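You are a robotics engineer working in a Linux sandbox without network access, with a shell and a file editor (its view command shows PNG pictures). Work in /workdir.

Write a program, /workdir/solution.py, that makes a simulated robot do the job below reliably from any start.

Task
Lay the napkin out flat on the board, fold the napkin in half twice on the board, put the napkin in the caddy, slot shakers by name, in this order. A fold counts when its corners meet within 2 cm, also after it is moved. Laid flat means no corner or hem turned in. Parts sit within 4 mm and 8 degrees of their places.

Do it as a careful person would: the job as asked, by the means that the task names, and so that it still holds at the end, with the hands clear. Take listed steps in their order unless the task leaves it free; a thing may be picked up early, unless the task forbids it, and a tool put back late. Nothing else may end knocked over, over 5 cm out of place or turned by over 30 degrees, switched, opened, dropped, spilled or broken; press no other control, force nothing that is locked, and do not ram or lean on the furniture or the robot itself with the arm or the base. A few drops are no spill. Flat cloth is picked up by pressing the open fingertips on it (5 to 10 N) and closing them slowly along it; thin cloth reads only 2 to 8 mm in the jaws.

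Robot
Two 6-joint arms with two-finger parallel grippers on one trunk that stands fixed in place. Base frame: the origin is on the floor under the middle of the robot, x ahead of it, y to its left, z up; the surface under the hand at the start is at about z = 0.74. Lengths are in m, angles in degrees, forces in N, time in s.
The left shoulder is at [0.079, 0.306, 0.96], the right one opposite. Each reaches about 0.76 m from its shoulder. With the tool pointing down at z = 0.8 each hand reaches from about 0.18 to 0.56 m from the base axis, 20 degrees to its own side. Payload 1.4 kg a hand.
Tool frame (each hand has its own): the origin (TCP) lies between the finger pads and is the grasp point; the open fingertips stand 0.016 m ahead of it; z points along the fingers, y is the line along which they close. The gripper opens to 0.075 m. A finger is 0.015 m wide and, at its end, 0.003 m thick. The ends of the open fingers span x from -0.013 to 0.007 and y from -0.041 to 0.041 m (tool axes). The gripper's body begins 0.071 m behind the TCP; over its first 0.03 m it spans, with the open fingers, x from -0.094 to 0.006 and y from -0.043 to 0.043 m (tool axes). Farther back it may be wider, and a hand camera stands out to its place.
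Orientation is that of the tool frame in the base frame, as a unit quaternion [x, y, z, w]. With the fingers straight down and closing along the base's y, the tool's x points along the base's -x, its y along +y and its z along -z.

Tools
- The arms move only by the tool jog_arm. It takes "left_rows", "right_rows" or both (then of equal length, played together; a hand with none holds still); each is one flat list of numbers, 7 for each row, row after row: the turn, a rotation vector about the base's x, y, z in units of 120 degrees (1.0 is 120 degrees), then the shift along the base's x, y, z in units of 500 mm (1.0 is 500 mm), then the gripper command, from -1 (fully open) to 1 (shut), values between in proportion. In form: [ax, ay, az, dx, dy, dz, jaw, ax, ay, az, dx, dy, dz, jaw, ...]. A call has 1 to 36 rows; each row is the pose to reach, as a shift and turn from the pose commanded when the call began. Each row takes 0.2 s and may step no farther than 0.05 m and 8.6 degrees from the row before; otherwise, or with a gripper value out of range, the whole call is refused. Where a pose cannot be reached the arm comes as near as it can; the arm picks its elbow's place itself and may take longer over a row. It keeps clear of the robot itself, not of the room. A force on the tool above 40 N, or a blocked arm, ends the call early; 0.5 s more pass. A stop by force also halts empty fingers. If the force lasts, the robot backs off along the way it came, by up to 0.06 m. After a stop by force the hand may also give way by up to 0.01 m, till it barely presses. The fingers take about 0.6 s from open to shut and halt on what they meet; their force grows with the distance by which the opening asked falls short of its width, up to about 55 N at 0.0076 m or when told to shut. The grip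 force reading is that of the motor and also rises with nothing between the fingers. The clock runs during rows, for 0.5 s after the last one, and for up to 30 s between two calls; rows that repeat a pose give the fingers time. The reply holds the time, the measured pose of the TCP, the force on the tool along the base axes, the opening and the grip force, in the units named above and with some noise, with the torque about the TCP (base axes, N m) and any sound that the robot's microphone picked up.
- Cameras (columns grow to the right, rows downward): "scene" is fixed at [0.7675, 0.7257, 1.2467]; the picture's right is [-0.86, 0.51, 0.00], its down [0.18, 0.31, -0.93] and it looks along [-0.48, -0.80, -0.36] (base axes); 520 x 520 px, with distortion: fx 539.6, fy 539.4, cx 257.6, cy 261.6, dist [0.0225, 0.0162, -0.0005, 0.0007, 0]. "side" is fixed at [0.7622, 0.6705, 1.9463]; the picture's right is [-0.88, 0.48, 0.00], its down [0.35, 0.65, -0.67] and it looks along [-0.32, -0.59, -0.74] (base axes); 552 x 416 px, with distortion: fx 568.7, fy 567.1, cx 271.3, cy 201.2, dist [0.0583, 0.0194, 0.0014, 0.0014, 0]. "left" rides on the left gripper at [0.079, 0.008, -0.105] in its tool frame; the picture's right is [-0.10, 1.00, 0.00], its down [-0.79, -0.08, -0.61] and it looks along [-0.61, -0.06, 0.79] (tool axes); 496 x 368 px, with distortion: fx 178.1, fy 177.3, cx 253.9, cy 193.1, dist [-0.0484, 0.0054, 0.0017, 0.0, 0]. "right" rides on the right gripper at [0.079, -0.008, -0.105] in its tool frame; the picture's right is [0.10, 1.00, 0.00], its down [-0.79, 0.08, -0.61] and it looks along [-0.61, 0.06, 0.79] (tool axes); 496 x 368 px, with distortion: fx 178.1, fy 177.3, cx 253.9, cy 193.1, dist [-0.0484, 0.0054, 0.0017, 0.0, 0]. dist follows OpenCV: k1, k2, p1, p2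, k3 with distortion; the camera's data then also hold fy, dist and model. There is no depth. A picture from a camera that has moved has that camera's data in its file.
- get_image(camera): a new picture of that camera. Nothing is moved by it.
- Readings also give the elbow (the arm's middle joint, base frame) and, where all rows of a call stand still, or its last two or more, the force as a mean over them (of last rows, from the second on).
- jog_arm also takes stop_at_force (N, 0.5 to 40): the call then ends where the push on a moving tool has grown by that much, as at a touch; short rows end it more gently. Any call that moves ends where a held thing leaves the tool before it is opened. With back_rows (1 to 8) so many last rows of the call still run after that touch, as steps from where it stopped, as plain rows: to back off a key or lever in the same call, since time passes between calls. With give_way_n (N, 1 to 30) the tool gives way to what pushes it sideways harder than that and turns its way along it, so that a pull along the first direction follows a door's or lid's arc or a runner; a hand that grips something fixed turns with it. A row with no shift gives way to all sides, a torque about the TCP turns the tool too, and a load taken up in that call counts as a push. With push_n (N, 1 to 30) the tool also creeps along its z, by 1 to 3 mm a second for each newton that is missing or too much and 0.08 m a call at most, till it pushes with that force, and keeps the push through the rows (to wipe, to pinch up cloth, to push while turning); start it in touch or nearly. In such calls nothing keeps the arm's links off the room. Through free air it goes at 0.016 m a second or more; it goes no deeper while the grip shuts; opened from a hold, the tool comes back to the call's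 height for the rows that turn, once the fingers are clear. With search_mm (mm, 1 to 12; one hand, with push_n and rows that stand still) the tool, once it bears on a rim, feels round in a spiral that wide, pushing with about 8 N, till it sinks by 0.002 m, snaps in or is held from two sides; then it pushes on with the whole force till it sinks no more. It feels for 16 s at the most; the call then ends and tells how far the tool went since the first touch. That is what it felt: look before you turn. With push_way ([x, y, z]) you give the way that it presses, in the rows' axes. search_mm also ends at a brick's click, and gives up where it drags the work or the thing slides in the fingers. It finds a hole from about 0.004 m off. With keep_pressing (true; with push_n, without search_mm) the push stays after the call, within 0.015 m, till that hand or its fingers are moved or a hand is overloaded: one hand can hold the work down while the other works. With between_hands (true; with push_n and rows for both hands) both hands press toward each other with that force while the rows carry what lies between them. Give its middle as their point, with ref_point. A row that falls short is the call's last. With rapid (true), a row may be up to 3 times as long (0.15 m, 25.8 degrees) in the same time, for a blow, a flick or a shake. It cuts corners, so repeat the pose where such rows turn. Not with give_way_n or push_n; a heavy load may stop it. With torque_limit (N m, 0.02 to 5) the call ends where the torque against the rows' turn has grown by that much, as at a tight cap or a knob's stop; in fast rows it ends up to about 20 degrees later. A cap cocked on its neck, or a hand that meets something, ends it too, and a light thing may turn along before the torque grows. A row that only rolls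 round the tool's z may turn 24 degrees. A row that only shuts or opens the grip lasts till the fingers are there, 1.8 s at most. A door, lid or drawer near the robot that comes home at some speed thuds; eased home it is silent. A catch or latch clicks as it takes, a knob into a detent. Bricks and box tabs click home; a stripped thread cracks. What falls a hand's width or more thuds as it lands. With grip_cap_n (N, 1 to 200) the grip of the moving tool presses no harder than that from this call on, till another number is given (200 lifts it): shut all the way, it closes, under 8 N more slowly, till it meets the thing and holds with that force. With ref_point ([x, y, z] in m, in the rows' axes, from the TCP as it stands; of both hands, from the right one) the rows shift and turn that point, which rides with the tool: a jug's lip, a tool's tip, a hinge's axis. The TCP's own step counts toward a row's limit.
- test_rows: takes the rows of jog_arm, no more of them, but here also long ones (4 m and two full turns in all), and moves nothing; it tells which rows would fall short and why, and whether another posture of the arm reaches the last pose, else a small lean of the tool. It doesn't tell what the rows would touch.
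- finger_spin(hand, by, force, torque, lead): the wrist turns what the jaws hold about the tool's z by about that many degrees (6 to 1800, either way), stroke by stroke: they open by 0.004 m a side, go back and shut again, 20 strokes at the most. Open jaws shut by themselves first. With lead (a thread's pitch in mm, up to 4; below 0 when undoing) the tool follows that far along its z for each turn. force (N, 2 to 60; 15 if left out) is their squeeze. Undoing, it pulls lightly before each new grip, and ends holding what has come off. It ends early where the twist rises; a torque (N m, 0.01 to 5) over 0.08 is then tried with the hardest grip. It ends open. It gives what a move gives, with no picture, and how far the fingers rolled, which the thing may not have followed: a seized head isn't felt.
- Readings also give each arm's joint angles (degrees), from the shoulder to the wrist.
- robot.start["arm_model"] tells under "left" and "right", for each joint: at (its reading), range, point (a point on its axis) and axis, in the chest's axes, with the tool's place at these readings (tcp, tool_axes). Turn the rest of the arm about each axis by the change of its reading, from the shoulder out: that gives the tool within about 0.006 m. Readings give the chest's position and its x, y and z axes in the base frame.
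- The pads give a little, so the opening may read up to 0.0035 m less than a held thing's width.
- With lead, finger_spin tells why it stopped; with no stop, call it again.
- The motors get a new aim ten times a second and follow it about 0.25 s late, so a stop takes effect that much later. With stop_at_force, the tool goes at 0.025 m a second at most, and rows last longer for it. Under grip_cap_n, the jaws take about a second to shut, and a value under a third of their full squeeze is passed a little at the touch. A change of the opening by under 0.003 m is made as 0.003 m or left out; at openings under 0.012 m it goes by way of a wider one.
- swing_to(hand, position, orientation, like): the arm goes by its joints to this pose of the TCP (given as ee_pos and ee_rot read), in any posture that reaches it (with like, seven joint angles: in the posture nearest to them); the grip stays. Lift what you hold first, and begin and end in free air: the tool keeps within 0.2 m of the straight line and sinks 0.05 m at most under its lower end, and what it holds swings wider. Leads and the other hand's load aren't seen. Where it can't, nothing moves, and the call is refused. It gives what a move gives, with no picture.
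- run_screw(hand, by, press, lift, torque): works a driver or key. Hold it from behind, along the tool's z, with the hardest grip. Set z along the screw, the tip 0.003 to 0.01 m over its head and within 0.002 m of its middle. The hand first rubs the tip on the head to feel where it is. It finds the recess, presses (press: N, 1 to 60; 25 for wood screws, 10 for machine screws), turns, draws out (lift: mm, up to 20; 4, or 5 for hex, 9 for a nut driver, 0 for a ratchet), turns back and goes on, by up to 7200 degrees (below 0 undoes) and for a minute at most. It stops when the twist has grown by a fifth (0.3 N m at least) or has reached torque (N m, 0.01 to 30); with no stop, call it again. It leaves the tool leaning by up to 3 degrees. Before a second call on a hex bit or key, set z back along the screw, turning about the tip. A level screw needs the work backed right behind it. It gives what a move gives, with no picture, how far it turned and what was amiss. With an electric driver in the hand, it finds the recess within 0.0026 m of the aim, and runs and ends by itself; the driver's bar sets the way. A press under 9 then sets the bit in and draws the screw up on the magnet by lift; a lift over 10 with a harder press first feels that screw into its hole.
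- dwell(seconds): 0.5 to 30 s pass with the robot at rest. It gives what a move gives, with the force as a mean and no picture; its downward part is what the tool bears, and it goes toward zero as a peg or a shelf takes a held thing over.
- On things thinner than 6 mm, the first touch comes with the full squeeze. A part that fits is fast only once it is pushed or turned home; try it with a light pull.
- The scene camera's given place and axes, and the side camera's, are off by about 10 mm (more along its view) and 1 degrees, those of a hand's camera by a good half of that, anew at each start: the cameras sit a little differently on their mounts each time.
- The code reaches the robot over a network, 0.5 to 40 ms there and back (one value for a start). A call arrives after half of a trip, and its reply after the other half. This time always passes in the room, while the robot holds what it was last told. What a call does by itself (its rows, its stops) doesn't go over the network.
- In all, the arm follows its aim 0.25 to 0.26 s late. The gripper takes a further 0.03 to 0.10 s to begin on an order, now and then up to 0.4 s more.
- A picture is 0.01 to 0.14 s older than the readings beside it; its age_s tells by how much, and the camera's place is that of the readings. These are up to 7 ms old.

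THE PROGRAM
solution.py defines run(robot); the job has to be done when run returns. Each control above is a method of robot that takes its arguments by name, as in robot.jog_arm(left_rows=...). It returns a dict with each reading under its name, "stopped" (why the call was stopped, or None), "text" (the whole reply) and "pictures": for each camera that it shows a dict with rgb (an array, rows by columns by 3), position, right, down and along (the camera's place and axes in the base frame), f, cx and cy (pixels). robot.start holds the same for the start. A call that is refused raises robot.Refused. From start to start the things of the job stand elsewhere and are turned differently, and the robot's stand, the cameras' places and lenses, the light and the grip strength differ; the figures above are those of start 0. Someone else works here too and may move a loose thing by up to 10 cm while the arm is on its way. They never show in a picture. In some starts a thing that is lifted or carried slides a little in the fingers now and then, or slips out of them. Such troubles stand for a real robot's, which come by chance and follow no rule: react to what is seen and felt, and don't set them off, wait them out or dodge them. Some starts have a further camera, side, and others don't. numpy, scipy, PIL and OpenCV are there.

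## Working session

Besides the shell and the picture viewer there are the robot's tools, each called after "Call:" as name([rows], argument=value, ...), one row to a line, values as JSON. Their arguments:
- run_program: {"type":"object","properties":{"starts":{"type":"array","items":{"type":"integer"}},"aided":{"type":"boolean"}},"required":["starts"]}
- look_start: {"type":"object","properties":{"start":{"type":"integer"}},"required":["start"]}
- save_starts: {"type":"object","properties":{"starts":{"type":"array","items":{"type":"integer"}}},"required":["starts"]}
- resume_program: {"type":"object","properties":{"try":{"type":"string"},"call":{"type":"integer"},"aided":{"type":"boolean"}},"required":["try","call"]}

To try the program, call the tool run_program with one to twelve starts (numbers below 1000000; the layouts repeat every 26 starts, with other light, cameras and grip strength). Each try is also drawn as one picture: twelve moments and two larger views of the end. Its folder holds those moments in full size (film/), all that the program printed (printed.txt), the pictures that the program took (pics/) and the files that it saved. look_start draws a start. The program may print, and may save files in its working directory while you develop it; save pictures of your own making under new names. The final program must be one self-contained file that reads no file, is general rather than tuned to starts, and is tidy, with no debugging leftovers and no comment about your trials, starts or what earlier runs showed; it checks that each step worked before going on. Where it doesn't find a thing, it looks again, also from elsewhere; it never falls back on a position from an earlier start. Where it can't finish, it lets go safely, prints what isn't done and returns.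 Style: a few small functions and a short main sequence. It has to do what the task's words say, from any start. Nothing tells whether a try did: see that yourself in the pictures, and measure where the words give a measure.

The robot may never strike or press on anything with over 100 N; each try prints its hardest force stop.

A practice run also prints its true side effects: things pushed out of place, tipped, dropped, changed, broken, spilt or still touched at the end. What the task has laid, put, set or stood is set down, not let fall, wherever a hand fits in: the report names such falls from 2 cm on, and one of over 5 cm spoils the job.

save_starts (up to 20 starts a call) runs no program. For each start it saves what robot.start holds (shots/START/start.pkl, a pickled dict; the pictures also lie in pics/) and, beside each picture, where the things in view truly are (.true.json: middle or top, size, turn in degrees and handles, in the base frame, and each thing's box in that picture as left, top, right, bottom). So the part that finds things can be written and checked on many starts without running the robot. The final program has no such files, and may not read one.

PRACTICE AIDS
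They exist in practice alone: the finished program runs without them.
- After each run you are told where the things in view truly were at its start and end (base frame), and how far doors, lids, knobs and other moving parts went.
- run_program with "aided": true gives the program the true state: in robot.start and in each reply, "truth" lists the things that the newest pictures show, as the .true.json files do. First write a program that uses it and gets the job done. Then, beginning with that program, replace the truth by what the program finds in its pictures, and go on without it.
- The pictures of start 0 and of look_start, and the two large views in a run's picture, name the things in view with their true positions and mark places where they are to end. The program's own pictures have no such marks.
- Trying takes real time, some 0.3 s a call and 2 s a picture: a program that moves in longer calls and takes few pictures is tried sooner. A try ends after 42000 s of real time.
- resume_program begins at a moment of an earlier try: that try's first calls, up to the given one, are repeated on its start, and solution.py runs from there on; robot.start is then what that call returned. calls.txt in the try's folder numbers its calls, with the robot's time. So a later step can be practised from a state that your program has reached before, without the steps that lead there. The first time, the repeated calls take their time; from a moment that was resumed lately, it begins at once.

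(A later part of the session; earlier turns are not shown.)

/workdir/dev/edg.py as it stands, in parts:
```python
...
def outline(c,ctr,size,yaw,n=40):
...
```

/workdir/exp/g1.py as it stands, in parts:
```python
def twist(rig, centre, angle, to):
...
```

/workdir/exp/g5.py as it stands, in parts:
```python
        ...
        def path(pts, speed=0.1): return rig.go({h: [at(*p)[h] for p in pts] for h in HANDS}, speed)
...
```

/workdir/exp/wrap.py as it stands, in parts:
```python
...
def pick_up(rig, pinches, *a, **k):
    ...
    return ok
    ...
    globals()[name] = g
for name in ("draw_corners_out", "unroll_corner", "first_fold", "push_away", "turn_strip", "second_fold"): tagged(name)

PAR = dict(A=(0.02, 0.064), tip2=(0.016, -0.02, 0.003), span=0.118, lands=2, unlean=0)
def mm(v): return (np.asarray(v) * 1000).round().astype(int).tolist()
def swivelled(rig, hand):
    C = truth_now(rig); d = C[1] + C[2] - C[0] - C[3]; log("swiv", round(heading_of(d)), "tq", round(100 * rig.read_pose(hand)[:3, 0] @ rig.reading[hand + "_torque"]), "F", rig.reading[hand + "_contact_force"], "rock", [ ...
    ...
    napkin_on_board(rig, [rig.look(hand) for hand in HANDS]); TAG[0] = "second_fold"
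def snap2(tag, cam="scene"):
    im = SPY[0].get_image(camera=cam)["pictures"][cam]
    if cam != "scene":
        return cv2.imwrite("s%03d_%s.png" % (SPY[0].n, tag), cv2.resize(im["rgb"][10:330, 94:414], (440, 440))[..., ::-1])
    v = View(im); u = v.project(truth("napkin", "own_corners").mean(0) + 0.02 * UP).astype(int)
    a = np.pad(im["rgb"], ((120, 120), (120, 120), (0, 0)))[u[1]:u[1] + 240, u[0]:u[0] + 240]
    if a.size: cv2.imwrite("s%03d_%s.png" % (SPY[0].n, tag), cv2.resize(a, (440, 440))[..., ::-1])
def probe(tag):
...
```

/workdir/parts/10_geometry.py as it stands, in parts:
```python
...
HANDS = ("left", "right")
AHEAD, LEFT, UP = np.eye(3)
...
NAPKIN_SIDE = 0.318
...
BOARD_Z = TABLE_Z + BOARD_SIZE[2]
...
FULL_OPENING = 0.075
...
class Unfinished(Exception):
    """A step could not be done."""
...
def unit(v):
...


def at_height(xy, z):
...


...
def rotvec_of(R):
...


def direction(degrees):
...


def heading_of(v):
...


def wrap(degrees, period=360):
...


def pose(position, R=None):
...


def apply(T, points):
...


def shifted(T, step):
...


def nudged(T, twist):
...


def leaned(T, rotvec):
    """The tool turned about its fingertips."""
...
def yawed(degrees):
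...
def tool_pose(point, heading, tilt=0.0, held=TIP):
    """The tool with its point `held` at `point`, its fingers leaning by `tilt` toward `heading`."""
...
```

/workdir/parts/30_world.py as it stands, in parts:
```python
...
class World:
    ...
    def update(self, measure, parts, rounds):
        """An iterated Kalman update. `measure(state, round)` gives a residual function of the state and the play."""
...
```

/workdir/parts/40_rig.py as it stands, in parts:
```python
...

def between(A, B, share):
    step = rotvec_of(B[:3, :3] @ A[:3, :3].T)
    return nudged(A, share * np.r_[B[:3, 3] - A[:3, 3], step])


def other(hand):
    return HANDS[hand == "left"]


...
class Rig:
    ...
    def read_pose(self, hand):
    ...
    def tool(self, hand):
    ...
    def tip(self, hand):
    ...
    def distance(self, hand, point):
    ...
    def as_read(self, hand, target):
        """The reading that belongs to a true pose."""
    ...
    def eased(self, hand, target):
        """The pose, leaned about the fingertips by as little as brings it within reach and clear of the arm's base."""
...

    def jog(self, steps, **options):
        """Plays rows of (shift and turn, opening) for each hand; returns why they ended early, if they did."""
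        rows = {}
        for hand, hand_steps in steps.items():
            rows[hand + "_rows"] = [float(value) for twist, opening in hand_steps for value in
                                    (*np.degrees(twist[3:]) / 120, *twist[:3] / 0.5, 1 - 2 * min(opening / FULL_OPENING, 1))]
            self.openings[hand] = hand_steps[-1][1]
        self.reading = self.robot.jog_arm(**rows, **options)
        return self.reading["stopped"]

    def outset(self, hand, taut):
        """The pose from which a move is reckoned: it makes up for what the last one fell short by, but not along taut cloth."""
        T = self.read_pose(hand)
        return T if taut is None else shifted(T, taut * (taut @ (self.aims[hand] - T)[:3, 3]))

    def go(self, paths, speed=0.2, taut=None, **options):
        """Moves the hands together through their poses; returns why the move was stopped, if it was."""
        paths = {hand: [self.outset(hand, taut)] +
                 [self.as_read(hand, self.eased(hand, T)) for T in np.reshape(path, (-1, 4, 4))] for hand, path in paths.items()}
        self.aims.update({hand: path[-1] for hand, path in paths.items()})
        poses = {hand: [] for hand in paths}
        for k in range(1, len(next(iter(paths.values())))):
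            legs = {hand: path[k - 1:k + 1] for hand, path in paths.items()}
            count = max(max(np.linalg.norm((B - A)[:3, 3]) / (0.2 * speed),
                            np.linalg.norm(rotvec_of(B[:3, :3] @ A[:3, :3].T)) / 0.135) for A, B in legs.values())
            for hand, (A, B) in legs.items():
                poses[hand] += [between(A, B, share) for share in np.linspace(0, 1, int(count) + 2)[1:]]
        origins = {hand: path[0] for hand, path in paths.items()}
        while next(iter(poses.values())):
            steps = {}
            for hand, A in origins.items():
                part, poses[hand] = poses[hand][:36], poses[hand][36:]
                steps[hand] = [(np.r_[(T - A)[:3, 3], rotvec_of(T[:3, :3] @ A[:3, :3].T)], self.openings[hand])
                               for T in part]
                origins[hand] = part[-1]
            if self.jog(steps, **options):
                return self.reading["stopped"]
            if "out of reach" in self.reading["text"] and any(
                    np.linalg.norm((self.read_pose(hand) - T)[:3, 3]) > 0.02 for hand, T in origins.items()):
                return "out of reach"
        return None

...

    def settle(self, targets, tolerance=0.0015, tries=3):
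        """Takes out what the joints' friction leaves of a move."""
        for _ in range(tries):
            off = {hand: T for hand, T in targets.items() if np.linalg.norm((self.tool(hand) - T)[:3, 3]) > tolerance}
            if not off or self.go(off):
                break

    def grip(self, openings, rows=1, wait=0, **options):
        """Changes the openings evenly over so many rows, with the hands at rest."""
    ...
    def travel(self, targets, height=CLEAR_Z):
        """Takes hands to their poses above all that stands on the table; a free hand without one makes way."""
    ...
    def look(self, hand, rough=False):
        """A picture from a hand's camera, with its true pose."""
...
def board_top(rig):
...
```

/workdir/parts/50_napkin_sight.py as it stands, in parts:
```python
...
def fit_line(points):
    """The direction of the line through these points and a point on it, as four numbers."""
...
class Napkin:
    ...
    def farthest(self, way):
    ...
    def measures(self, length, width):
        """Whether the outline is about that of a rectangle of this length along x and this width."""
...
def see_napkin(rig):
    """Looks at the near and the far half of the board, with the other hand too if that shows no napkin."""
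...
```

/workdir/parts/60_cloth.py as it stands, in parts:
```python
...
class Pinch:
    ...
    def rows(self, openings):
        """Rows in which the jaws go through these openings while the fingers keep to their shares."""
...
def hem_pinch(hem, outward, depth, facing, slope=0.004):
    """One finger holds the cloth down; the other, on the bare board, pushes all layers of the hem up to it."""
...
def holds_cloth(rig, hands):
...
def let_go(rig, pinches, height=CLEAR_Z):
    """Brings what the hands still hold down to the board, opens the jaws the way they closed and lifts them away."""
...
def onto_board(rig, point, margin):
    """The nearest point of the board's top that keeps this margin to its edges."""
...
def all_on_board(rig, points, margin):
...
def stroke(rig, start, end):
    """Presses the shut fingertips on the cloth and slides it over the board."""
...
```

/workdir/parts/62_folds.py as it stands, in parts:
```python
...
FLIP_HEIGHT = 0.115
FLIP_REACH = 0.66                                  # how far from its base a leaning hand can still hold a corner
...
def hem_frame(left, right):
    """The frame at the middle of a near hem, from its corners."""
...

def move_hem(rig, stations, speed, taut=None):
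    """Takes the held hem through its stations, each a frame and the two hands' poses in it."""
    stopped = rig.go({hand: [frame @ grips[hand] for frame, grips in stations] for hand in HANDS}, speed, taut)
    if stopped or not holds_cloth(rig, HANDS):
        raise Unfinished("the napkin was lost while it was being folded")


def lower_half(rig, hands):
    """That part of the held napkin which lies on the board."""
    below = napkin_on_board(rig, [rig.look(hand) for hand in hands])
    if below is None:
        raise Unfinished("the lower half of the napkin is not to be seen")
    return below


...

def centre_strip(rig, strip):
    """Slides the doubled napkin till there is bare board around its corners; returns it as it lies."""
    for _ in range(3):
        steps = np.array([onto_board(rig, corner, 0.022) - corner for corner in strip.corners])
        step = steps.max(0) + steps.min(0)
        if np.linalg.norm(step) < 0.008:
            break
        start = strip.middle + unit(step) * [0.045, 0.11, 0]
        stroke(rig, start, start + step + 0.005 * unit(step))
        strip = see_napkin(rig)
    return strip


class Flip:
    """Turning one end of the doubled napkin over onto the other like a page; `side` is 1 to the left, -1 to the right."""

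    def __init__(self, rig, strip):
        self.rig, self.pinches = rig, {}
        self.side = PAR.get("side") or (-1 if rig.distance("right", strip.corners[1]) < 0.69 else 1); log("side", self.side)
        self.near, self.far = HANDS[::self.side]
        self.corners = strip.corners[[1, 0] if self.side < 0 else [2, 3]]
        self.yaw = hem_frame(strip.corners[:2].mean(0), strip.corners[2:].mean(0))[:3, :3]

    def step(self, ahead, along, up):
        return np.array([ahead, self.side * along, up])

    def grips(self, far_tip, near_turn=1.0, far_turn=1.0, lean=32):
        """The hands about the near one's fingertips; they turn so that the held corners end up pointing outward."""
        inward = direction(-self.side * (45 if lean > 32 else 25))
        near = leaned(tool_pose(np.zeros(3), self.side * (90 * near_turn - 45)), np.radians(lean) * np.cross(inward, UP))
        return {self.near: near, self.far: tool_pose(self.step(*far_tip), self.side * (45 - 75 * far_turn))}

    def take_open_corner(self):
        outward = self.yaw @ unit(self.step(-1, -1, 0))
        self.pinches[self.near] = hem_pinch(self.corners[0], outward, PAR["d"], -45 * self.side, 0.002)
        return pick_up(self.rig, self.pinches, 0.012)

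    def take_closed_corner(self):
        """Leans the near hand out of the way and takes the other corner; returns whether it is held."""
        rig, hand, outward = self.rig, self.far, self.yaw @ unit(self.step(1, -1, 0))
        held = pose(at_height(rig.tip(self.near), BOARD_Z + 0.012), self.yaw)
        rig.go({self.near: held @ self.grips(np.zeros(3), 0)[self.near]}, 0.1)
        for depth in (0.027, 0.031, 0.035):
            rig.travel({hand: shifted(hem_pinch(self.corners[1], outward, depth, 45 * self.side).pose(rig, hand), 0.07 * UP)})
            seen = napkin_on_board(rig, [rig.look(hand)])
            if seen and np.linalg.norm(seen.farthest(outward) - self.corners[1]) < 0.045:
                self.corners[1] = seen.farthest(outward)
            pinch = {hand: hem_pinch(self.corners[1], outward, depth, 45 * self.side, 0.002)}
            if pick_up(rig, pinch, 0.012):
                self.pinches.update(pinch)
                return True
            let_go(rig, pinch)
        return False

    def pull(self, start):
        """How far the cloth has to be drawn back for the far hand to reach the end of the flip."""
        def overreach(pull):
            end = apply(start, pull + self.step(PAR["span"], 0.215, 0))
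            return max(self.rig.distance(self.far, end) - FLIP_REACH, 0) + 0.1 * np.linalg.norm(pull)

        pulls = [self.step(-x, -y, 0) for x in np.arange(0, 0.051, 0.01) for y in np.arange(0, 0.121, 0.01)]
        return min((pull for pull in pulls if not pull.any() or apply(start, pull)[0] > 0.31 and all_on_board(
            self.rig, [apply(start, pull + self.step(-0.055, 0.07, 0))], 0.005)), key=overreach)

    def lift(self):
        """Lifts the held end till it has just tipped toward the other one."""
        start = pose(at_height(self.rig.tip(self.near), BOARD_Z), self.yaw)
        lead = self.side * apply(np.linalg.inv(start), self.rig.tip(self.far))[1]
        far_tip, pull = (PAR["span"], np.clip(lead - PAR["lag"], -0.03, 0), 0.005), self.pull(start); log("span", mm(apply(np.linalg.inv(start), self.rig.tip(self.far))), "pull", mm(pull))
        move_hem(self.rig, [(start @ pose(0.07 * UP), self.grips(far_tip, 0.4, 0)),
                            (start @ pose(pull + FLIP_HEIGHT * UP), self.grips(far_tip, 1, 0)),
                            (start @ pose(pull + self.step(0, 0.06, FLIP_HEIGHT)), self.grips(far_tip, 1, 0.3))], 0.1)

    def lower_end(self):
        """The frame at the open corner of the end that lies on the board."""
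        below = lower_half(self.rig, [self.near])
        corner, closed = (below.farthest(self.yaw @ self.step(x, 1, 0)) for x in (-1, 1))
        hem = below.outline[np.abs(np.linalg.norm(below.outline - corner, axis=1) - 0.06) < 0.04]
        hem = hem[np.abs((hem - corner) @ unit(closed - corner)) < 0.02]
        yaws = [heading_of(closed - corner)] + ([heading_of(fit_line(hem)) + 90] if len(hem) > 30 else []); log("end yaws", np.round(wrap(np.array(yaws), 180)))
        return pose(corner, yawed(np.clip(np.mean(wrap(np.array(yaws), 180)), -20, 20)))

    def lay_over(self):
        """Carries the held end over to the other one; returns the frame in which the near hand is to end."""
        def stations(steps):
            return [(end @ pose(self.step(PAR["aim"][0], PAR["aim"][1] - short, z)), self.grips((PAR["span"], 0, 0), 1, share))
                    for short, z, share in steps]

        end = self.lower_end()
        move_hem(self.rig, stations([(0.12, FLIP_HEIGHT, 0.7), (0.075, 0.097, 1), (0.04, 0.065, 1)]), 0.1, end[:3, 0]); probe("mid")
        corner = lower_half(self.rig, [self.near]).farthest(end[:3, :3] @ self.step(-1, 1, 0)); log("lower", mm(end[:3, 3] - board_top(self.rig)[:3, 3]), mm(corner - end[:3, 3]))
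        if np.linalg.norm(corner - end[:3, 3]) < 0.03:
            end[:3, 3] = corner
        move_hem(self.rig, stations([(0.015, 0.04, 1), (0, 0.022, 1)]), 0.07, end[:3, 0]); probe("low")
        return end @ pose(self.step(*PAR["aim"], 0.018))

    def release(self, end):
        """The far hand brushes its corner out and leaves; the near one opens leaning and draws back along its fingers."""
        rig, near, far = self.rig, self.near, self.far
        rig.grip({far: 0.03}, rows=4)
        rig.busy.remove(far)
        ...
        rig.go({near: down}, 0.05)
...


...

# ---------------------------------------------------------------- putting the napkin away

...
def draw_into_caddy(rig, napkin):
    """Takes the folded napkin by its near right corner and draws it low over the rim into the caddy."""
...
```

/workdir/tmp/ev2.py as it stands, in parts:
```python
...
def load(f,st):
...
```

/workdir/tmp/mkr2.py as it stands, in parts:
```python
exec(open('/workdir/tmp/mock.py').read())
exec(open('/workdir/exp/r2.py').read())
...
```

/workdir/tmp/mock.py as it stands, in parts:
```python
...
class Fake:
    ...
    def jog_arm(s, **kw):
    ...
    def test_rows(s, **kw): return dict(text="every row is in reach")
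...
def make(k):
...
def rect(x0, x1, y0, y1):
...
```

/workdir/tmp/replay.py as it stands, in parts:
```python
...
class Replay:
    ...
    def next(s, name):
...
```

```bash
cd /workdir; grep -n have_room parts/*.py; cat > tmp/ed.py <<'E'
def sub(f,a,b):
    f='/workdir/'+f; s=open(f).read(); assert s.count(a)==1,(f,a,s.count(a)); open(f,'w').write(s.replace(a,b))
def cut(f,a,b,new):
    f='/workdir/'+f; s=open(f).read(); i=s.index(a); j=s.index(b,i) if b else len(s); open(f,'w').write(s[:i]+new+s[j:])
E
python3 - <<'E'
exec(open('/workdir/tmp/ed.py').read())
cut('parts/40_rig.py','    def jog(self, steps','    def outset(','''    def jog(self, steps, **options):
        """Plays rows of (shift and turn, opening) for each hand; returns why they ended early, if they did."""
        self.openings.update({hand: hand_steps[-1][1] for hand, hand_steps in steps.items()})
        self.reading = self.robot.jog_arm(**rows_of(steps), **options)
        return self.reading["stopped"]

''')
cut('parts/40_rig.py','    def go(self, paths','    def settle(','''    def route(self, paths, speed, taut):
        """Each hand's poses, as read, at the outset and after each row of the way through its path."""
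        paths = {hand: [self.outset(hand, taut)] +
                 [self.as_read(hand, self.eased(hand, T)) for T in np.reshape(path, (-1, 4, 4))] for hand, path in paths.items()}
        poses = {hand: path[:1] for hand, path in paths.items()}
        for k in range(1, len(next(iter(paths.values())))):
            legs = {hand: path[k - 1:k + 1] for hand, path in paths.items()}
            count = max(max(np.linalg.norm(twist_between(A, B)[:3]) / (0.2 * speed),
                            np.linalg.norm(twist_between(A, B)[3:]) / 0.135) for A, B in legs.values())
            for hand, (A, B) in legs.items():
                poses[hand] += [nudged(A, share * twist_between(A, B)) for share in np.linspace(0, 1, int(count) + 2)[1:]]
        return poses

    def steps_along(self, route):
        return {hand: [(twist_between(poses[0], T), self.openings[hand]) for T in poses[1:]] for hand, poses in route.items()}

    def go(self, paths, speed=0.2, taut=None, **options):
        """Moves the hands together through their poses; returns why the move was stopped, if it was."""
        route = self.route(paths, speed, taut)
        for first in range(0, len(next(iter(route.values()))) - 1, MOST_ROWS):
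            part = {hand: poses[first:first + MOST_ROWS + 1] for hand, poses in route.items()}
            self.aims.update({hand: poses[-1] for hand, poses in part.items()})
            if self.jog(self.steps_along(part), **options):
                return self.reading["stopped"]
            if "out of reach" in self.reading["text"] and any(
                    np.linalg.norm((self.read_pose(hand) - poses[-1])[:3, 3]) > 0.02 for hand, poses in part.items()):
                return "out of reach"
        return None

    def have_room(self, paths, taut=None):
        """Whether the arms can follow these paths without meeting the robot or each other."""
        route = {hand: poses[:MOST_ROWS + 1] for hand, poses in self.route(paths, 0.2, taut).items()}
        return "would meet" not in self.robot.test_rows(**rows_of(self.steps_along(route)))["text"]

''')
cut('parts/40_rig.py','def between(A','def other(','''MOST_ROWS = 36


def twist_between(A, B):
    return np.r_[B[:3, 3] - A[:3, 3], rotvec_of(B[:3, :3] @ A[:3, :3].T)]


def rows_of(steps):
    """Each hand's steps of (shift and turn, opening) in the units of the robot's rows."""
    return {hand + "_rows": [float(value) for twist, opening in hand_steps for value in
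                             (*np.degrees(twist[3:]) / 120, *twist[:3] / 0.5, 1 - 2 * min(opening / FULL_OPENING, 1))]
            for hand, hand_steps in steps.items()}


''')
cut('parts/62_folds.py','def move_hem(','def lower_half(','''def paths_through(stations):
    """The hands' paths through stations, each a frame and the two hands' poses in it."""
    return {hand: [frame @ grips[hand] for frame, grips in stations] for hand in HANDS}


def move_hem(rig, stations, speed, taut=None):
    if rig.go(paths_through(stations), speed, taut) or not holds_cloth(rig, HANDS):
        raise Unfinished("the napkin was lost while it was being folded")


''')
cut('parts/62_folds.py','def centre_strip(','# ---------------------------------------------------------------- putting','''class Flip:
    """Turning one end of the doubled napkin over onto the other like a page; `side` is 1 to the left, -1 to the right."""

    def __init__(self, rig, strip):
        self.rig, self.pinches = rig, {}
        self.side = PAR.get("side") or (-1 if rig.distance("right", strip.corners[1]) < 0.69 else 1); log("side", self.side)
        self.near, self.far = HANDS[::self.side]
        self.corners = strip.corners[[1, 0] if self.side < 0 else [2, 3]]
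        self.yaw = hem_frame(strip.corners[:2].mean(0), strip.corners[2:].mean(0))[:3, :3]

    def step(self, ahead, along, up):
        return np.array([ahead, self.side * along, up])

    def near_grip(self, turned, lean, toward=25):
        """The near hand about its fingertips; it turns so that the held corner ends up pointing outward."""
        upright = tool_pose(np.zeros(3), self.side * (90 * turned - 45))
        return leaned(upright, np.radians(lean) * np.cross(direction(-self.side * toward), UP))

    def move(self, steps, far_tip, speed, taut=None):
        """Takes the held end through steps of (frame, share of the near hand's turn, of the far one's)."""
        for lean in (32, 39, 46):
            stations = [(frame, {self.near: self.near_grip(near_turned, lean),
                                 self.far: tool_pose(far_tip, self.side * (45 - 75 * far_turned))})
                        for frame, near_turned, far_turned in steps]
            if self.rig.have_room(paths_through(stations), taut):
                break
            log("no room at", lean)
        move_hem(self.rig, stations, speed, taut)

    def take_open_corner(self):
        outward = self.yaw @ unit(self.step(-1, -1, 0))
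        self.pinches[self.near] = hem_pinch(self.corners[0], outward, PAR["d"], -45 * self.side, 0.002)
        return pick_up(self.rig, self.pinches, 0.012)

    def take_closed_corner(self):
        """Leans the near hand out of the way and takes the other corner; returns whether it is held."""
        rig, hand, outward = self.rig, self.far, self.yaw @ unit(self.step(1, -1, 0))
        rig.go({self.near: pose(at_height(rig.tip(self.near), BOARD_Z + 0.012), self.yaw) @ self.near_grip(0, 32)}, 0.1)
        for depth in (0.027, 0.031, 0.035):
            rig.travel({hand: shifted(hem_pinch(self.corners[1], outward, depth, 45 * self.side).pose(rig, hand), 0.07 * UP)})
            seen = napkin_on_board(rig, [rig.look(hand)])
            if seen and np.linalg.norm(seen.farthest(outward) - self.corners[1]) < 0.045:
                self.corners[1] = seen.farthest(outward)
            pinch = {hand: hem_pinch(self.corners[1], outward, depth, 45 * self.side, 0.002)}
            if pick_up(rig, pinch, 0.012):
                self.pinches.update(pinch)
                return True
            let_go(rig, pinch)
        return False

    def pull(self, start):
        """How far the cloth has to be drawn back for the far hand to reach the end of the flip."""
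        def fits(pull):
            fold = apply(start, pull + self.step(-0.055, 0.07, 0))
            return not pull.any() or fold[0] > 0.255 and all_on_board(self.rig, [fold], 0.005)

        def overreach(pull):
            end = apply(start, pull + self.step(PAR["span"], 0.215, 0))
            return max(self.rig.distance(self.far, end) - FLIP_REACH, 0) + 0.1 * np.linalg.norm(pull)

        pulls = (self.step(-x, -y, 0) for x in np.arange(0, 0.061, 0.01) for y in np.arange(0, 0.121, 0.01))
        return min(filter(fits, pulls), key=overreach)

    def lift(self):
        """Lifts the held end, with the hem between the hands taut, till it has just tipped toward the other end."""
        start = pose(at_height(self.rig.tip(self.near), BOARD_Z), self.yaw)
        lead, pull = self.side * apply(np.linalg.inv(start), self.rig.tip(self.far))[1], self.pull(start); log("span", mm(apply(np.linalg.inv(start), self.rig.tip(self.far))), "pull", mm(pull))
        steps = [(0.035 * UP, 0, 0), (0.075 * UP, 0.45, 0), (pull + FLIP_HEIGHT * UP, 1, 0), (pull + self.step(0, 0.06, FLIP_HEIGHT), 1, 0.3)]
        self.move([(start @ pose(step), *turned) for step, *turned in steps],
                  self.step(PAR["span"], np.clip(lead - PAR["lag"], -0.03, 0), 0.005), 0.1)

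    def lower_end(self):
        """The frame at the open corner of the end that lies on the board."""
        below = lower_half(self.rig, [self.near])
        corner, closed = (below.farthest(self.yaw @ self.step(x, 1, 0)) for x in (-1, 1))
        hem = below.outline[np.abs(np.linalg.norm(below.outline - corner, axis=1) - 0.06) < 0.04]
        hem = hem[np.abs((hem - corner) @ unit(closed - corner)) < 0.02]
        yaws = [heading_of(closed - corner)] + ([heading_of(fit_line(hem)) + 90] if len(hem) > 30 else []); log("end yaws", np.round(wrap(np.array(yaws), 180)))
        return pose(corner, yawed(np.clip(np.mean(wrap(np.array(yaws), 180)), -20, 20)))

    def lay_over(self):
        """Carries the held end over to the other one; returns the frame in which the near hand is to end."""
        def above(short, height):
            return end @ pose(self.step(PAR["aim"][0], PAR["aim"][1] - short, height))

        end, far_tip = self.lower_end(), PAR["span"] * AHEAD
        self.move([(above(0.1, FLIP_HEIGHT), 1, 0.7), (above(0.07, 0.097), 1, 1), (above(0.04, 0.065), 1, 1)], far_tip, 0.1, end[:3, 0]); probe("mid")
        corner = lower_half(self.rig, [self.near]).farthest(end[:3, :3] @ self.step(-1, 1, 0)); log("lower", mm(end[:3, 3] - board_top(self.rig)[:3, 3]), mm(corner - end[:3, 3]))
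        if np.linalg.norm(corner - end[:3, 3]) < 0.03:
            end[:3, 3] = corner
        self.move([(above(0.015, 0.04), 1, 1), (above(0, 0.022), 1, 1)], far_tip, 0.07, end[:3, 0]); probe("low")
        return above(0, 0.018)

    def release(self, end):
        """The far hand brushes its corner out and leaves; the near one opens leaning and draws back along its fingers."""
        rig, near, far = self.rig, self.near, self.far
        rig.grip({far: 0.03}, rows=4)
        if PAR["brush"]: rig.go({far: shifted(rig.tool(far), self.step(0.01, PAR["brush"], BOARD_Z + 0.02 - rig.tip(far)[2]))}, 0.08)
        rig.go({far: [shifted(rig.tool(far), self.step(*step)) for step in ((0, 0, 0.045), (0.02, -0.13, 0.11))]}); probe("freeE")
        down = rig.eased(near, end @ self.near_grip(1, PAR["lean"], 45))
        rig.go({near: down}, 0.05)
        rig.settle({near: down}, tries=2); probe("downA"); snap2("downA", near)
        rig.grip({near: 0.03}, rows=4); probe("opened")
        rig.go({near: shifted(down, -0.05 * down[:3, 2])}, 0.08)


def second_fold(rig, strip):
    """Folds the doubled napkin over; returns whether it was picked up."""
    flip = Flip(rig, strip)
    if not all_on_board(rig, flip.corners, 0.015):
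        step = max((onto_board(rig, corner, 0.032) - corner for corner in flip.corners), key=np.linalg.norm)
        start = strip.middle + unit(step) * [0.045, 0.09, 0]
        stroke(rig, start, start + step); log("slid", mm(step))
        return False
    try:
        if not flip.take_open_corner() or not flip.take_closed_corner():
            return False
        probe("heldE")
        flip.lift(); probe("top2"); snap2("top2", flip.near)
        flip.release(flip.lay_over())
    finally:
        let_go(rig, flip.pinches)
    return True


def fold_again(rig, strip):
    """Folds the doubled napkin in half once more; returns it as it lies."""
    for _ in range(5):
        folded = second_fold(rig, strip)
        TAG[0] = "square" if folded else "again"; strip = see_napkin(rig); result(rig, TAG[0])
        if strip.measures(NAPKIN_SIDE / 2, NAPKIN_SIDE / 2):
            return strip
        if folded:
            break
    raise Unfinished("the napkin is not folded twice")


''')
sub('exp/wrap.py','"turn_strip", ','')
cut('exp/wrap.py','PAR = dict(','def mm(','PAR = dict(d=0.03, span=0.135, lag=0.012, aim=(0.022, -0.015), brush=0.03, lean=45)\n')
cut('exp/wrap.py','def swivelled(','def snap2(','')
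E
cat > tmp/mk3.py <<'E'
exec(open('/workdir/tmp/mock.py').read())
PAR = dict(d=0.03, span=0.135, lag=0.012, aim=(0.022, -0.015), brush=0.03, lean=45)
def mm(v): return (np.asarray(v) * 1000).round().astype(int).tolist()
def result(*a): pass
_l=level
def level(rig,hands,rows=10):
    for h in hands: rig.robot.r[h+"_torque"]=np.zeros(3)
    _l(rig,hands,rows)
def log(*a):
    if a[0] in ("span","side"): OUT.append(str(a[-1]).replace(' ',''))
TAG=[0]
for k in (0,1,2,3,4,5,6,7,9,10,11,12,13,14,19,21,22,23):
    rig = make(k); B = board_top(rig)[:3, 3]
    p = [max(B[0]-0.129,0.345),B[1]-0.005]; strip = rect(p[0], p[0] + 0.15, p[1] - 0.16, p[1] + 0.16)
    def napkin_on_board(rig, views):
        if len(rig.busy)<2: return strip
        if not hasattr(rig,"yy"):
            rig.s=-1 if rig.tip("right")[0]<rig.tip("left")[0] else 1; t=rig.tip(HANDS[::rig.s][0]); rig.yy=t[1]+rig.s*0.175; rig.xx=t[0]-0.03
        return rect(rig.xx,rig.xx+0.15,min(rig.yy,rig.yy-rig.s*0.15),max(rig.yy,rig.yy-rig.s*0.15))
    try:
        second_fold(rig,strip); probe("end"); t=rig.robot.t
        sq=rect(rig.xx,rig.xx+0.155,min(rig.yy,rig.yy-rig.s*0.16),max(rig.yy,rig.yy-rig.s*0.16))
        draw_into_caddy(rig,sq); probe("end")
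    except Unfinished as e: OUT.append(str(e))
    print(k, B[:2], "%.0fs %.0fs" % (t,rig.robot.t-t), *OUT)
E
python3 tmp/mk3.py
```

```text
parts/40_rig.py:114:    def have_room(self, targets):
0 [ 0.41  -0.222] 42s 22s -1 heldE[l21 r32] [-50,80,0] top2[l18 r32] mid[l27 r32] low[l33 r32] freeE[l42 r32] downA[l42 r45] opened[l42 r45] end[l42 r45] heldC[l0 r2] carried[l0 r0] end[l0 r0]
1 [ 0.502 -0.015] 41s 21s -1 heldE[l7 r32] [0,0,0] top2[l18 r32] mid[l21 r32] low[l27 r32] freeE[l33 r32] downA[l33 r45] opened[l33 r45] end[l33 r45] heldC[l0 r2] carried[l0 r0] end[l0 r0]
2 [0.515 0.082] 41s 21s -1 heldE[l4 r35] [0,0,0] top2[l12 r32] mid[l15 r32] low[l15 r32] freeE[l21 r32] downA[l21 r45] opened[l21 r45] end[l21 r45] heldC[l0 r2] carried[l0 r0] end[l0 r0]
3 [ 0.463 -0.058] 41s 21s -1 heldE[l4 r32] [0,0,0] top2[l18 r32] mid[l24 r32] low[l27 r32] freeE[l33 r32] downA[l33 r45] opened[l33 r45] end[l33 r45] heldC[l0 r2] carried[l0 r0] end[l0 r0]
4 [ 0.344 -0.21 ] 42s 22s -1 heldE[l21 r32] [-40,70,0] top2[l21 r32] mid[l30 r32] low[l36 r32] freeE[l42 r32] downA[l42 r45] opened[l42 r45] end[l42 r45] heldC[l0 r2] carried[l0 r0] end[l0 r0]
5 [0.359 0.344] 45s 21s 1 heldE[l32 r39] [-50,-120,0] top2[l32 r27] mid[l32 r42] low[l32 r51] freeE[l32 r63] downA[l45 r63] opened[l45 r63] end[l45 r63] heldC[l2 r0] carried[l0 r0] end[l0 r0]
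6 [ 0.514 -0.116] 41s 22s -1 heldE[l15 r32] [-20,30,0] top2[l24 r32] mid[l30 r32] low[l36 r32] freeE[l42 r32] downA[l42 r45] opened[l42 r45] end[l42 r45] heldC[l0 r2] carried[l0 r0] end[l0 r0]
7 [ 0.409 -0.005] 41s 21s -1 heldE[l3 r32] [0,0,0] top2[l12 r32] mid[l15 r32] low[l21 r32] freeE[l27 r32] downA[l27 r45] opened[l27 r45] end[l27 r45] heldC[l0 r2] carried[l0 r0] end[l0 r0]
9 [0.441 0.137] 41s 20s -1 heldE[l3 r42] [0,0,0] top2[l0 r32] mid[l0 r32] low[l3 r32] freeE[l9 r32] downA[l9 r45] opened[l9 r45] end[l9 r45] heldC[l0 r2] carried[l0 r0] end[l0 r0]
10 [ 0.408 -0.11 ] 41s 22s -1 heldE[l9 r32] [0,10,0] top2[l21 r32] mid[l30 r32] low[l33 r32] freeE[l42 r32] downA[l42 r45] opened[l42 r45] end[l42 r45] heldC[l0 r2] carried[l0 r0] end[l0 r0]
11 [ 0.504 -0.099] 41s 22s -1 heldE[l12 r32] [-10,20,0] top2[l24 r32] mid[l30 r32] low[l33 r32] freeE[l42 r32] downA[l42 r45] opened[l42 r45] end[l42 r45] heldC[l0 r2] carried[l0 r0] end[l0 r0]
12 [ 0.509 -0.205] 42s 23s -1 heldE[l24 r32] [-20,120,0] top2[l21 r32] mid[l30 r32] low[l33 r32] freeE[l42 r32] downA[l42 r45] opened[l42 r45] end[l42 r45] heldC[l0 r2] carried[l0 r0] end[l0 r6]
13 [ 0.44 -0.26] 42s 23s -1 heldE[l27 r32] [-40,120,0] top2[l21 r32] mid[l30 r32] low[l36 r32] freeE[l42 r32] downA[l42 r45] opened[l42 r45] end[l42 r45] heldC[l0 r2] carried[l0 r0] end[l0 r9]
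14 [0.402 0.197] 43s 19s 1 heldE[l32 r18] [-40,-50,0] top2[l32 r18] mid[l32 r30] low[l32 r33] freeE[l32 r42] downA[l45 r42] opened[l45 r42] end[l45 r42] heldC[l0 r2] carried[l0 r0] end[l0 r0]
19 [0.459 0.045] 41s 21s -1 heldE[l3 r32] [0,0,0] top2[l6 r32] mid[l9 r32] low[l12 r32] freeE[l18 r32] downA[l18 r45] opened[l18 r45] end[l18 r45] heldC[l0 r2] carried[l0 r0] end[l0 r0]
21 [ 0.357 -0.068] 42s 21s -1 heldE[l4 r32] [0,0,0] top2[l18 r32] mid[l24 r32] low[l30 r32] freeE[l36 r32] downA[l36 r45] opened[l36 r45] end[l36 r45] heldC[l0 r2] carried[l0 r0] end[l0 r0]
22 [ 0.457 -0.111] 42s 22s -1 heldE[l9 r32] [0,10,0] top2[l21 r32] mid[l30 r32] low[l33 r32] freeE[l42 r32] downA[l42 r45] opened[l42 r45] end[l42 r45] heldC[l0 r2] carried[l0 r0] end[l0 r0]
23 [ 0.346 -0.262] 44s 23s -1 heldE[l27 r32] [-50,120,0] top2[l18 r32] mid[l27 r32] low[l33 r32] freeE[l42 r32] downA[l42 r45] opened[l42 r45] end[l42 r45] heldC[l0 r2] carried[l0 r0] end[l0 r0]
```

```bash
cd /workdir; python3 - <<'E'
exec(open('/workdir/tmp/ed.py').read())
sub('parts/62_folds.py','''        if PAR["brush"]: rig.go({far: shifted(rig.tool(far), self.step(0.01, PAR["brush"], BOARD_Z + 0.02 - rig.tip(far)[2]))}, 0.08)
''','''        height = BOARD_Z + 0.015 * (1 + abs(rig.tool(far)[2, 1]))
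        if PAR["brush"]: rig.go({far: shifted(rig.tool(far), self.step(0.01, PAR["brush"], height - rig.tip(far)[2]))}, 0.08)
''')
sub('parts/62_folds.py','probe("freeE")','probe("freeE"); relook(rig, near)')
E
sed -i 's/^TAG=\[0\]/TAG=[0]\ndef relook(*a): pass/' tmp/mk3.py
for s in 7 12; do echo == $s; sed -n '/shakers\|taken/,$p' runs/094_start$s/log.txt | grep -v checkpoint | cut -c1-150 | tr -s ' ' | head -60; done; cat tmp/vv.py; ls runs/094_start12/v*.pkl | wc -l
```

```text
== 7
[256 362s] taken left 0 chili 0.0349 [ -0.4 -0. -12.5]
[268 378s] cap [2. 1.5 0. ] 0.838
[275 386s] taken right 3 cheese 0.0349 [ -2.4 -0. -15.4]
[279 392s] miss [ 1.7 -0.9 -4.8] true ('che', [93, 653, 48], 0) gap 0.0349
[281 392s] miss [-1.9 -0.3 -3.5] true ('che', [93, 653, 48], 0) gap 0.0349
[283 393s] miss [ 0.5 -0.4 1.8] true ('che', [93, 653, 48], 0) gap 0.0349
[285 397s] pressed -1.1 true ('che', [93, 653, 48], 0) F [2.3, -0.4, 3.7]
[297 410s] cap [-0.5 -0.5 0. ] 0.826
[301 415s] taken left 0 garlic 0.0349 [ -0. -0. -13.7]
[313 432s] cap [4. 1. 0.] 0.838
[319 438s] taken right 6 garlic 0.0349 [ -1.9 -0. -13.8]
[323 444s] miss [ 0.2 2.5 -5.1] true ('gar', [133, -50, 80], 1) gap 0.0349
[325 445s] miss [-0.3 1.9 -0.5] true ('gar', [134, -51, 75], 0) gap 0.0349
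[327 446s] miss [1.6 0.2 1.7] true ('gar', [132, -50, 73], 1) gap 0.0349
[329 446s] miss [ 1.1 -0.2 0.6] true ('gar', [133, -50, 74], 1) gap 0.0349
[332 451s] pressed 1.3 true ('gar', [136, -50, 44], 0) F [1.3, -0.8, 3.1]
[344 463s] cap [-1.5 1. 0. ] 0.826
[351 470s] taken left 0 fennel 0.0349 [ 0.4 -0. -12.5]
[363 487s] cap [2. 2. 0.] 0.838
[367 492s] taken right 9 garlic 0.0349 [ -1.7 -0. -14.6]
[371 498s] miss [ -1.3 -0.8 -41.6] true ('gar', [136, -50, 44], 0) gap 0.0349
[373 500s] miss [ -5.3 2.2 -39.4] true ('gar', [136, -50, 44], 1) gap 0.0353
[374 501s] STOPPED stopped in row 4 (right hand): the arm was blocked; the commanded pose is now the measured one
[375 501s] miss [ -3.3 0.7 -38.6] true ('gar', [136, -50, 44], 0) gap 0.0353
[377 503s] miss [ -4.7 2.3 -38. ] true ('gar', [136, -50, 44], 0) gap 0.0351
[380 508s] pressed 71.3 true ('gar', [137, -50, 44], 0) F [-5.8, 1.6, 9.0]
[382 524s] pressed 71.6 true ('gar', [135, -51, 45], 3) F [2.3, -1.1, 9.2]
[386 528s] miss [ 1.3 3.9 -36.5] true ('gar', [137, -51, 44], 2) gap 0.0347
[388 529s] miss [ 0.2 3.4 -35. ] true ('gar', [137, -50, 44], 1) gap 0.0349
[389 531s] STOPPED stopped in row 4 (right hand): the arm was blocked; the commanded pose is now the measured one
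[390 531s] miss [ 4.3 1.3 -35.2] true ('gar', [137, -50, 44], 0) gap 0.0349
[392 533s] miss [ 2.7 2.3 -34.1] true ('gar', [137, -50, 44], 1) gap 0.0349
[395 538s] pressed 67.4 true ('gar', [137, -50, 44], 1) F [-6.8, 0.7, 8.6]
[397 554s] pressed 68.5 true ('gar', [134, -51, 45], 4) F [2.3, -0.2, 8.0]
[401 558s] miss [ 2.9 3.7 -33.3] true ('gar', [137, -50, 44], 0) gap 0.0349
[403 559s] miss [ 1. 4.4 -32.4] true ('gar', [137, -50, 44], 0) gap 0.0349
[405 560s] miss [ -2.6 6.9 -28.5] true ('gar', [137, -50, 44], 1) gap 0.0349
[406 562s] STOPPED stopped in row 3 (right hand): the arm was blocked; the commanded pose is now the measured one
[407 562s] miss [ -9.3 9.1 -28.1] true ('gar', [137, -50, 44], 1) gap 0.0349
[410 566s] pressed 61.5 true ('gar', [136, -49, 44], 0) F [-4.2, -0.8, 7.1]
[412 583s] pressed 61.8 true ('gar', [135, -50, 45], 2) F [3.3, -0.7, 10.0]
[428 604s] cap [-2. 0. 0.] 0.826
[433 610s] taken left 0 cheese 0.0351 [ -0.5 -0. -13.8]
[438 619s] STOPPED stopped in row 1 (left hand): the force on the tool passed its limit at 40 N (the readings are from after the stop); the commanded 
[444 626s] cap [ -6.5 -10. 0. ] 0.838
[451 633s] taken right 3 garlic 0.0349 [ -0.5 -0. -13.8]
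[455 640s] miss [ -4. 1.6 -43.1] true ('gar', [136, -49, 44], 0) gap 0.0349
[457 641s] miss [ -7.5 4.2 -40.5] true ('gar', [137, -49, 44], 0) gap 0.0353
[458 643s] STOPPED stopped in row 5 (right hand): the arm was blocked; the commanded pose is now the measured one
[459 643s] miss [ -4.4 1.1 -42.7] true ('gar', [137, -49, 44], 0) gap 0.0357
[461 644s] miss [ -5.5 2.8 -41. ] true ('gar', [137, -49, 44], 0) gap 0.0357
[464 650s] pressed 75.3 true ('gar', [137, -49, 44], 0) F [-6.3, 0.4, 8.4]
[466 666s] pressed 76.1 true ('gar', [136, -50, 45], 3) F [2.2, -2.0, 9.6]
[470 670s] miss [ 1.2 -0.1 -39.2] true ('gar', [137, -49, 44], 1) gap 0.0349
[472 671s] miss [ 0.3 0.4 -36.8] true ('gar', [137, -49, 44], 1) gap 0.0351
[473 673s] STOPPED stopped in row 4 (right hand): the arm was blocked; the commanded pose is now the measured one
[474 673s] miss [ 9.4 -5.5 -37.8] true ('gar', [137, -49, 44], 0) gap 0.0351
[476 674s] miss [ 4.6 -1.6 -35.6] true ('gar', [138, -50, 44], 1) gap 0.0351
[479 679s] pressed 70.5 true ('gar', [138, -50, 44], 2) F [-9.2, 2.1, 8.6]
[481 696s] pressed 71.0 true ('gar', [135, -50, 45], 4) F [1.4, -0.6, 10.2]
== 12
[270 370s] taken left 12 chili 0.0346 [ -1.8 -0. -13.7]
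[282 386s] cap [ 5. -1.5 0. ] 0.838
[286 392s] taken right 36 chili 0.0348 [ -7.9 -0. -10.2]
[290 397s] miss [-2. 0.6 -3.6] true ('chi', [134, 51, 80], 1) gap 0.0348
[292 398s] miss [-0.2 0.1 4. ] true ('chi', [132, 52, 73], 1) gap 0.0348
[294 399s] miss [ 0.8 -0.2 4.5] true ('chi', [131, 52, 72], 1) gap 0.0348
[296 400s] miss [-1.3 0.9 -2.7] true ('chi', [133, 51, 80], 1) gap 0.0348
[299 404s] pressed -0.0 true ('chi', [135, 50, 44], 1) F [-3.7, 1.6, 2.8]
[311 417s] cap [ 0.5 -1. 0. ] 0.826
[318 424s] taken left 12 fennel 0.0348 [ -1. -0. -12.3]
[330 441s] cap [5.5 3. 0. ] 0.838
[335 447s] taken right 54 garlic 0.0346 [-11.3 -0. -7.7]
[339 453s] miss [-0.1 1.9 -7.2] true ('gar', [-29, 640, 48], 0) gap 0.0346
[341 454s] miss [-0.2 1.5 -2.2] true ('gar', [-29, 640, 48], 0) gap 0.0346
[343 455s] miss [ 2.8 -1. 4.1] true ('gar', [-29, 640, 48], 0) gap 0.0346
[345 456s] miss [-0.6 0.6 -1. ] true ('gar', [-29, 640, 48], 0) gap 0.0346
[347 459s] pressed 0.8 true ('gar', [-29, 640, 48], 0) F [-2.8, 1.9, 2.0]
[359 472s] cap [-0.5 -0.5 0. ] 0.826
[366 480s] taken left 12 garlic 0.0347 [ -3.6 -0. -15.2]
[378 495s] cap [ 6.5 -1. 0. ] 0.838
[383 501s] taken right 48 garlic 0.0348 [-9.8 -0. -8.9]
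[387 508s] miss [-21. 11.7 -44.2] true ('gar', [149, -55, 120], 3) gap 0.0348
[388 510s] STOPPED stopped in row 6 (right hand): the arm was blocked; the commanded pose is now the measured one
[389 510s] miss [-35.5 24.8 -49.7] true ('gar', [154, -61, 122], 10) gap 0.0348
[391 512s] miss [-22.4 18.1 -52.4] true ('gar', [138, -55, 122], 6) gap 0.0348
[392 514s] STOPPED stopped in row 7 (right hand): the arm was blocked; the commanded pose is now the measured one
[393 514s] miss [-27.1 18. -60.5] true ('gar', [137, -52, 125], 12) gap 0.0348
[396 520s] pressed 94.3 true ('gar', [128, -46, 123], 22) F [-0.5, -1.5, 6.1]
[397 536s] STOPPED stopped in row 15 (right hand): it sank and bears again, or is held from two sides; the commanded pose is now the measured one
[398 536s] pressed 83.7 true ('gar', [129, -55, 118], 78) F [-1.0, 0.6, 0.8]
[402 540s] miss [ -7.5 10.2 -16.5] true ('gar', [147, -65, 94], 32) gap 0.0347
[404 541s] miss [-12.4 11.9 -11.6] true ('gar', [150, -67, 89], 36) gap 0.0347
[406 542s] miss [ 1.1 -9.1 9.4] true ('gar', [161, -70, 69], 34) gap 0.0347
[408 543s] miss [ 6. -9.1 8.1] true ('gar', [160, -68, 70], 32) gap 0.0347
[411 548s] pressed 23.3 true ('gar', [166, -71, 69], 31) F [-2.4, 1.7, 4.1]
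[413 568s] pressed -11.6 true ('gar', [185, -74, 38], 45) F [-8.2, 4.5, 10.0]
[425 581s] cap [ 3. -2. 0.] 0.826
[432 589s] taken left 39 basil 0.0346 [ -7.8 -0. -10.8]
[444 606s] cap [6. 0. 0.] 0.838
[451 613s] taken right 42 cheese 0.0348 [-10.2 -0. -9.3]
[455 620s] miss [ 1.5 0.6 -0.5] true ('che', [174, 631, 48], 0) gap 0.0348
[457 620s] miss [ 0.4 -1.7 4.3] true ('che', [174, 631, 48], 0) gap 0.0348
[459 621s] miss [-0.2 1. 1.3] true ('che', [174, 631, 48], 0) gap 0.0348
[461 622s] miss [-0.2 0.4 -1.1] true ('che', [174, 631, 48], 0) gap 0.0348
[463 626s] pressed 24.2 true ('che', [174, 631, 48], 0) F [-1.2, 0.8, 3.5]
[465 643s] pressed 21.5 true ('che', [173, 631, 48], 0) F [-4.2, -0.8, 7.9]
[469 647s] miss [-0.3 -0.7 -3. ] true ('che', [173, 631, 48], 0) gap 0.0348
[471 648s] miss [ 0.1 -1.3 1.5] true ('che', [173, 631, 48], 0) gap 0.0348
[473 649s] miss [ 0.3 -1.2 2. ] true ('che', [173, 631, 48], 0) gap 0.0348
[475 650s] miss [-1.6 0.1 -0.1] true ('che', [173, 631, 48], 0) gap 0.0348
[478 654s] pressed 23.1 true ('che', [173, 631, 48], 0) F [4.7, -0.7, 3.5]
[480 670s] pressed -4.9 true ('che', [188, 638, 48], 0) F [-1.6, 0.3, 4.6]
[492 684s] cap [ 2. -2. 0.] 0.826
[499 691s] taken left 42 cheese 0.0347 [-11. -0. -10.4]
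[511 708s] cap [ 8. -6.5 0. ] 0.838
[518 715s] taken right 33 cheese 0.0351 [ -7.2 -0. -11.3]
[522 721s] miss [-1.5 3.2 -7.8] true ('che', [179, 81, 84], 1) gap 0.0351
[524 722s] miss [4. 0.6 7.6] true ('che', [174, 82, 68], 2) gap 0.0351
[526 722s] miss [-2.9 0.7 -6. ] true ('che', [179, 81, 82], 1) gap 0.0351
[528 723s] miss [ 3.2 -1.3 8.4] true ('che', [175, 82, 68], 2) gap 0.0351
import sys,pickle,glob,cv2,numpy as np
# usage: vv.py run:start:lo:hi ... -> montage of the saved looks
ims=[]
for a in sys.argv[1:]:
    r,s,lo,hi=a.split(':')
    for f in sorted(glob.glob('/workdir/runs/%s_start%s/v*.pkl'%(r,s))):
        n=int(f.split('/v')[-1][:-4])
        if int(lo)<=n<=int(hi):
            d=pickle.load(open(f,'rb')); im=np.clip(d['view']['rgb'].astype(np.float32),0,255).astype(np.uint8)[...,::-1].copy()
            cv2.putText(im,'%s:%d %s'%(s,n,d['hand']),(5,18),0,0.6,(0,255,0),2); ims.append(im)
while len(ims)%3: ims.append(ims[0]*0)
cv2.imwrite('/workdir/tmp/m.png',np.vstack([np.hstack(ims[i:i+3]) for i in range(0,len(ims),3)]))
87
```

```bash
cd /workdir; python3 - <<'E'
import glob,json,numpy as np
for k in range(26):
    T={}
    for f in glob.glob(f'shots/{k}/pics/*.true.json'):
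        for t in json.load(open(f))['things']: T.setdefault(t['name'],t)
    b=np.array(T['board'].get('top',T['board'].get('centre')))
    out=[]
    for n,t in sorted(T.items()):
        if 'shaker' in n and 'stand' not in n:
            c=np.array(t.get('centre',t.get('top'))); out.append('%s(%d,%d,%d%s)'%(n[:3],1000*c[0],1000*c[1],1000*c[2],'' if t.get('tilt',0)<5 else ' T%d'%t['tilt']))
    print(k,(b[:2]*1000).astype(int),' '.join(out))
print(sorted(T)); print([T[n] for n in T if 'napkin' not in n][:4])
E
```

```text
0 [ 410 -222] bas(451,136,788) che(553,94,778) chi(300,94,788) fen(382,163,788) gar(352,26,788)
1 [502 -15] bas(656,322,778) che(559,274,788) chi(401,349,788) fen(476,354,788) gar(388,241,788)
2 [515  82] bas(598,429,788) che(625,342,788) chi(319,401,778) fen(486,450,788) gar(419,372,788)
3 [463 -58] bas(509,315,788) che(551,263,788) chi(356,306,788) fen(422,328,788) gar(330,196,788)
4 [ 344 -210] bas(425,147,788) che(442,68,788) chi(285,179,788) fen(365,92,788) gar(279,35,788)
5 [359 344] bas(443,710,788) che(437,629,788) chi(246,720,788) fen(312,719,788) gar(234,647,788)
6 [ 514 -116] bas(622,268,778) che(520,219,788) chi(365,276,788) fen(433,243,788) gar(371,168,788)
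7 [409  -5] bas(501,370,788) che(482,283,788) chi(281,364,788) fen(422,320,788) gar(351,264,788)
8 [465 -60] bas(579,306,788) che(589,208,788) chi(282,279,778) fen(491,300,788) gar(465,229,788)
9 [441 137] bas(505,513,788) che(464,389,788) chi(338,529,788) fen(425,504,788) gar(311,392,788)
10 [ 408 -110] bas(559,253,778) che(465,176,788) chi(299,269,788) fen(428,243,788) gar(305,195,788)
11 [504 -99] bas(622,279,778) che(649,159,778) chi(396,263,788) fen(547,232,788) gar(418,155,788)
12 [ 509 -205] bas(643,159,788) che(634,85,788) chi(331,137,778) fen(480,173,788) gar(459,70,788)
13 [ 440 -260] bas(501,108,788) che(613,32,778) chi(294,38,788) fen(419,124,788) gar(396,16,788)
14 [402 197] bas(473,543,788) che(458,458,788) chi(266,518,788) fen(408,574,788) gar(326,467,788)
15 [495  -8] bas(629,351,788) che(620,263,788) chi(318,313,758 T90) fen(513,370,788) gar(513,264,788)
16 [407  -4] bas(459,350,788) che(444,279,788) chi(323,376,788) fen(370,304,788) gar(250,266,788)
17 [ 508 -101] bas(538,250,788) che(651,165,778) chi(357,271,788) fen(477,258,788) gar(430,186,788)
18 [496 -10] bas(593,353,788) che(589,291,788) chi(381,379,788) fen(513,311,788) gar(375,234,788)
19 [459  45] bas(612,428,778) che(514,317,788) chi(306,413,788) fen(407,372,788) gar(324,344,788)
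20 [465 -61] bas(544,305,788) che(522,212,788) chi(416,303,788) fen(475,233,788) gar(323,189,788)
21 [357 -68] bas(506,315,778) che(412,207,788) chi(228,289,788) fen(351,276,788) gar(207,219,788)
22 [ 457 -111] bas(555,252,788) che(534,148,788) chi(409,229,788) fen(472,225,788) gar(277,186,778)
23 [ 346 -262] bas(423,79,788) che(412,17,788) chi(247,64,788) fen(365,114,788) gar(302,30,788)
24 [408 -10] bas(514,372,788) che(509,284,788) chi(364,373,788) fen(438,349,788) gar(317,296,788)
25 [462 -62] bas(510,323,788) che(543,182,788) chi(274,321,778) fen(469,234,788) gar(382,192,788)
['basil shaker', 'board', 'caddy', 'cheese shaker', 'chili shaker', 'fennel shaker', 'garlic shaker', 'napkin', 'shaker stand']
[{'name': 'board', 'top': [0.462, -0.062, 0.762], 'size': [0.4, 0.38], 'yaw': -91.0}, {'name': 'caddy', 'top': [0.403, -0.42, 0.746], 'size': [0.246, 0.243], 'yaw': -90.0}, {'name': 'cheese shaker', 'centre': [0.543, 0.182, 0.788], 'size': [0.036, 0.036, 0.076], 'yaw': -176.0, 'tilt': 0, 'foot_top_z': [0.75, 0.826], 'box': [243, 267, 256, 292]}, {'name': 'chili shaker', 'centre': [0.274, 0.321, 0.778], 'size': [0.036, 0.036, 0.076], 'yaw': 86.0, 'tilt': 0, 'foot_top_z': [0.74, 0.816], 'box': [347, 287, 362, 313]}]
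```

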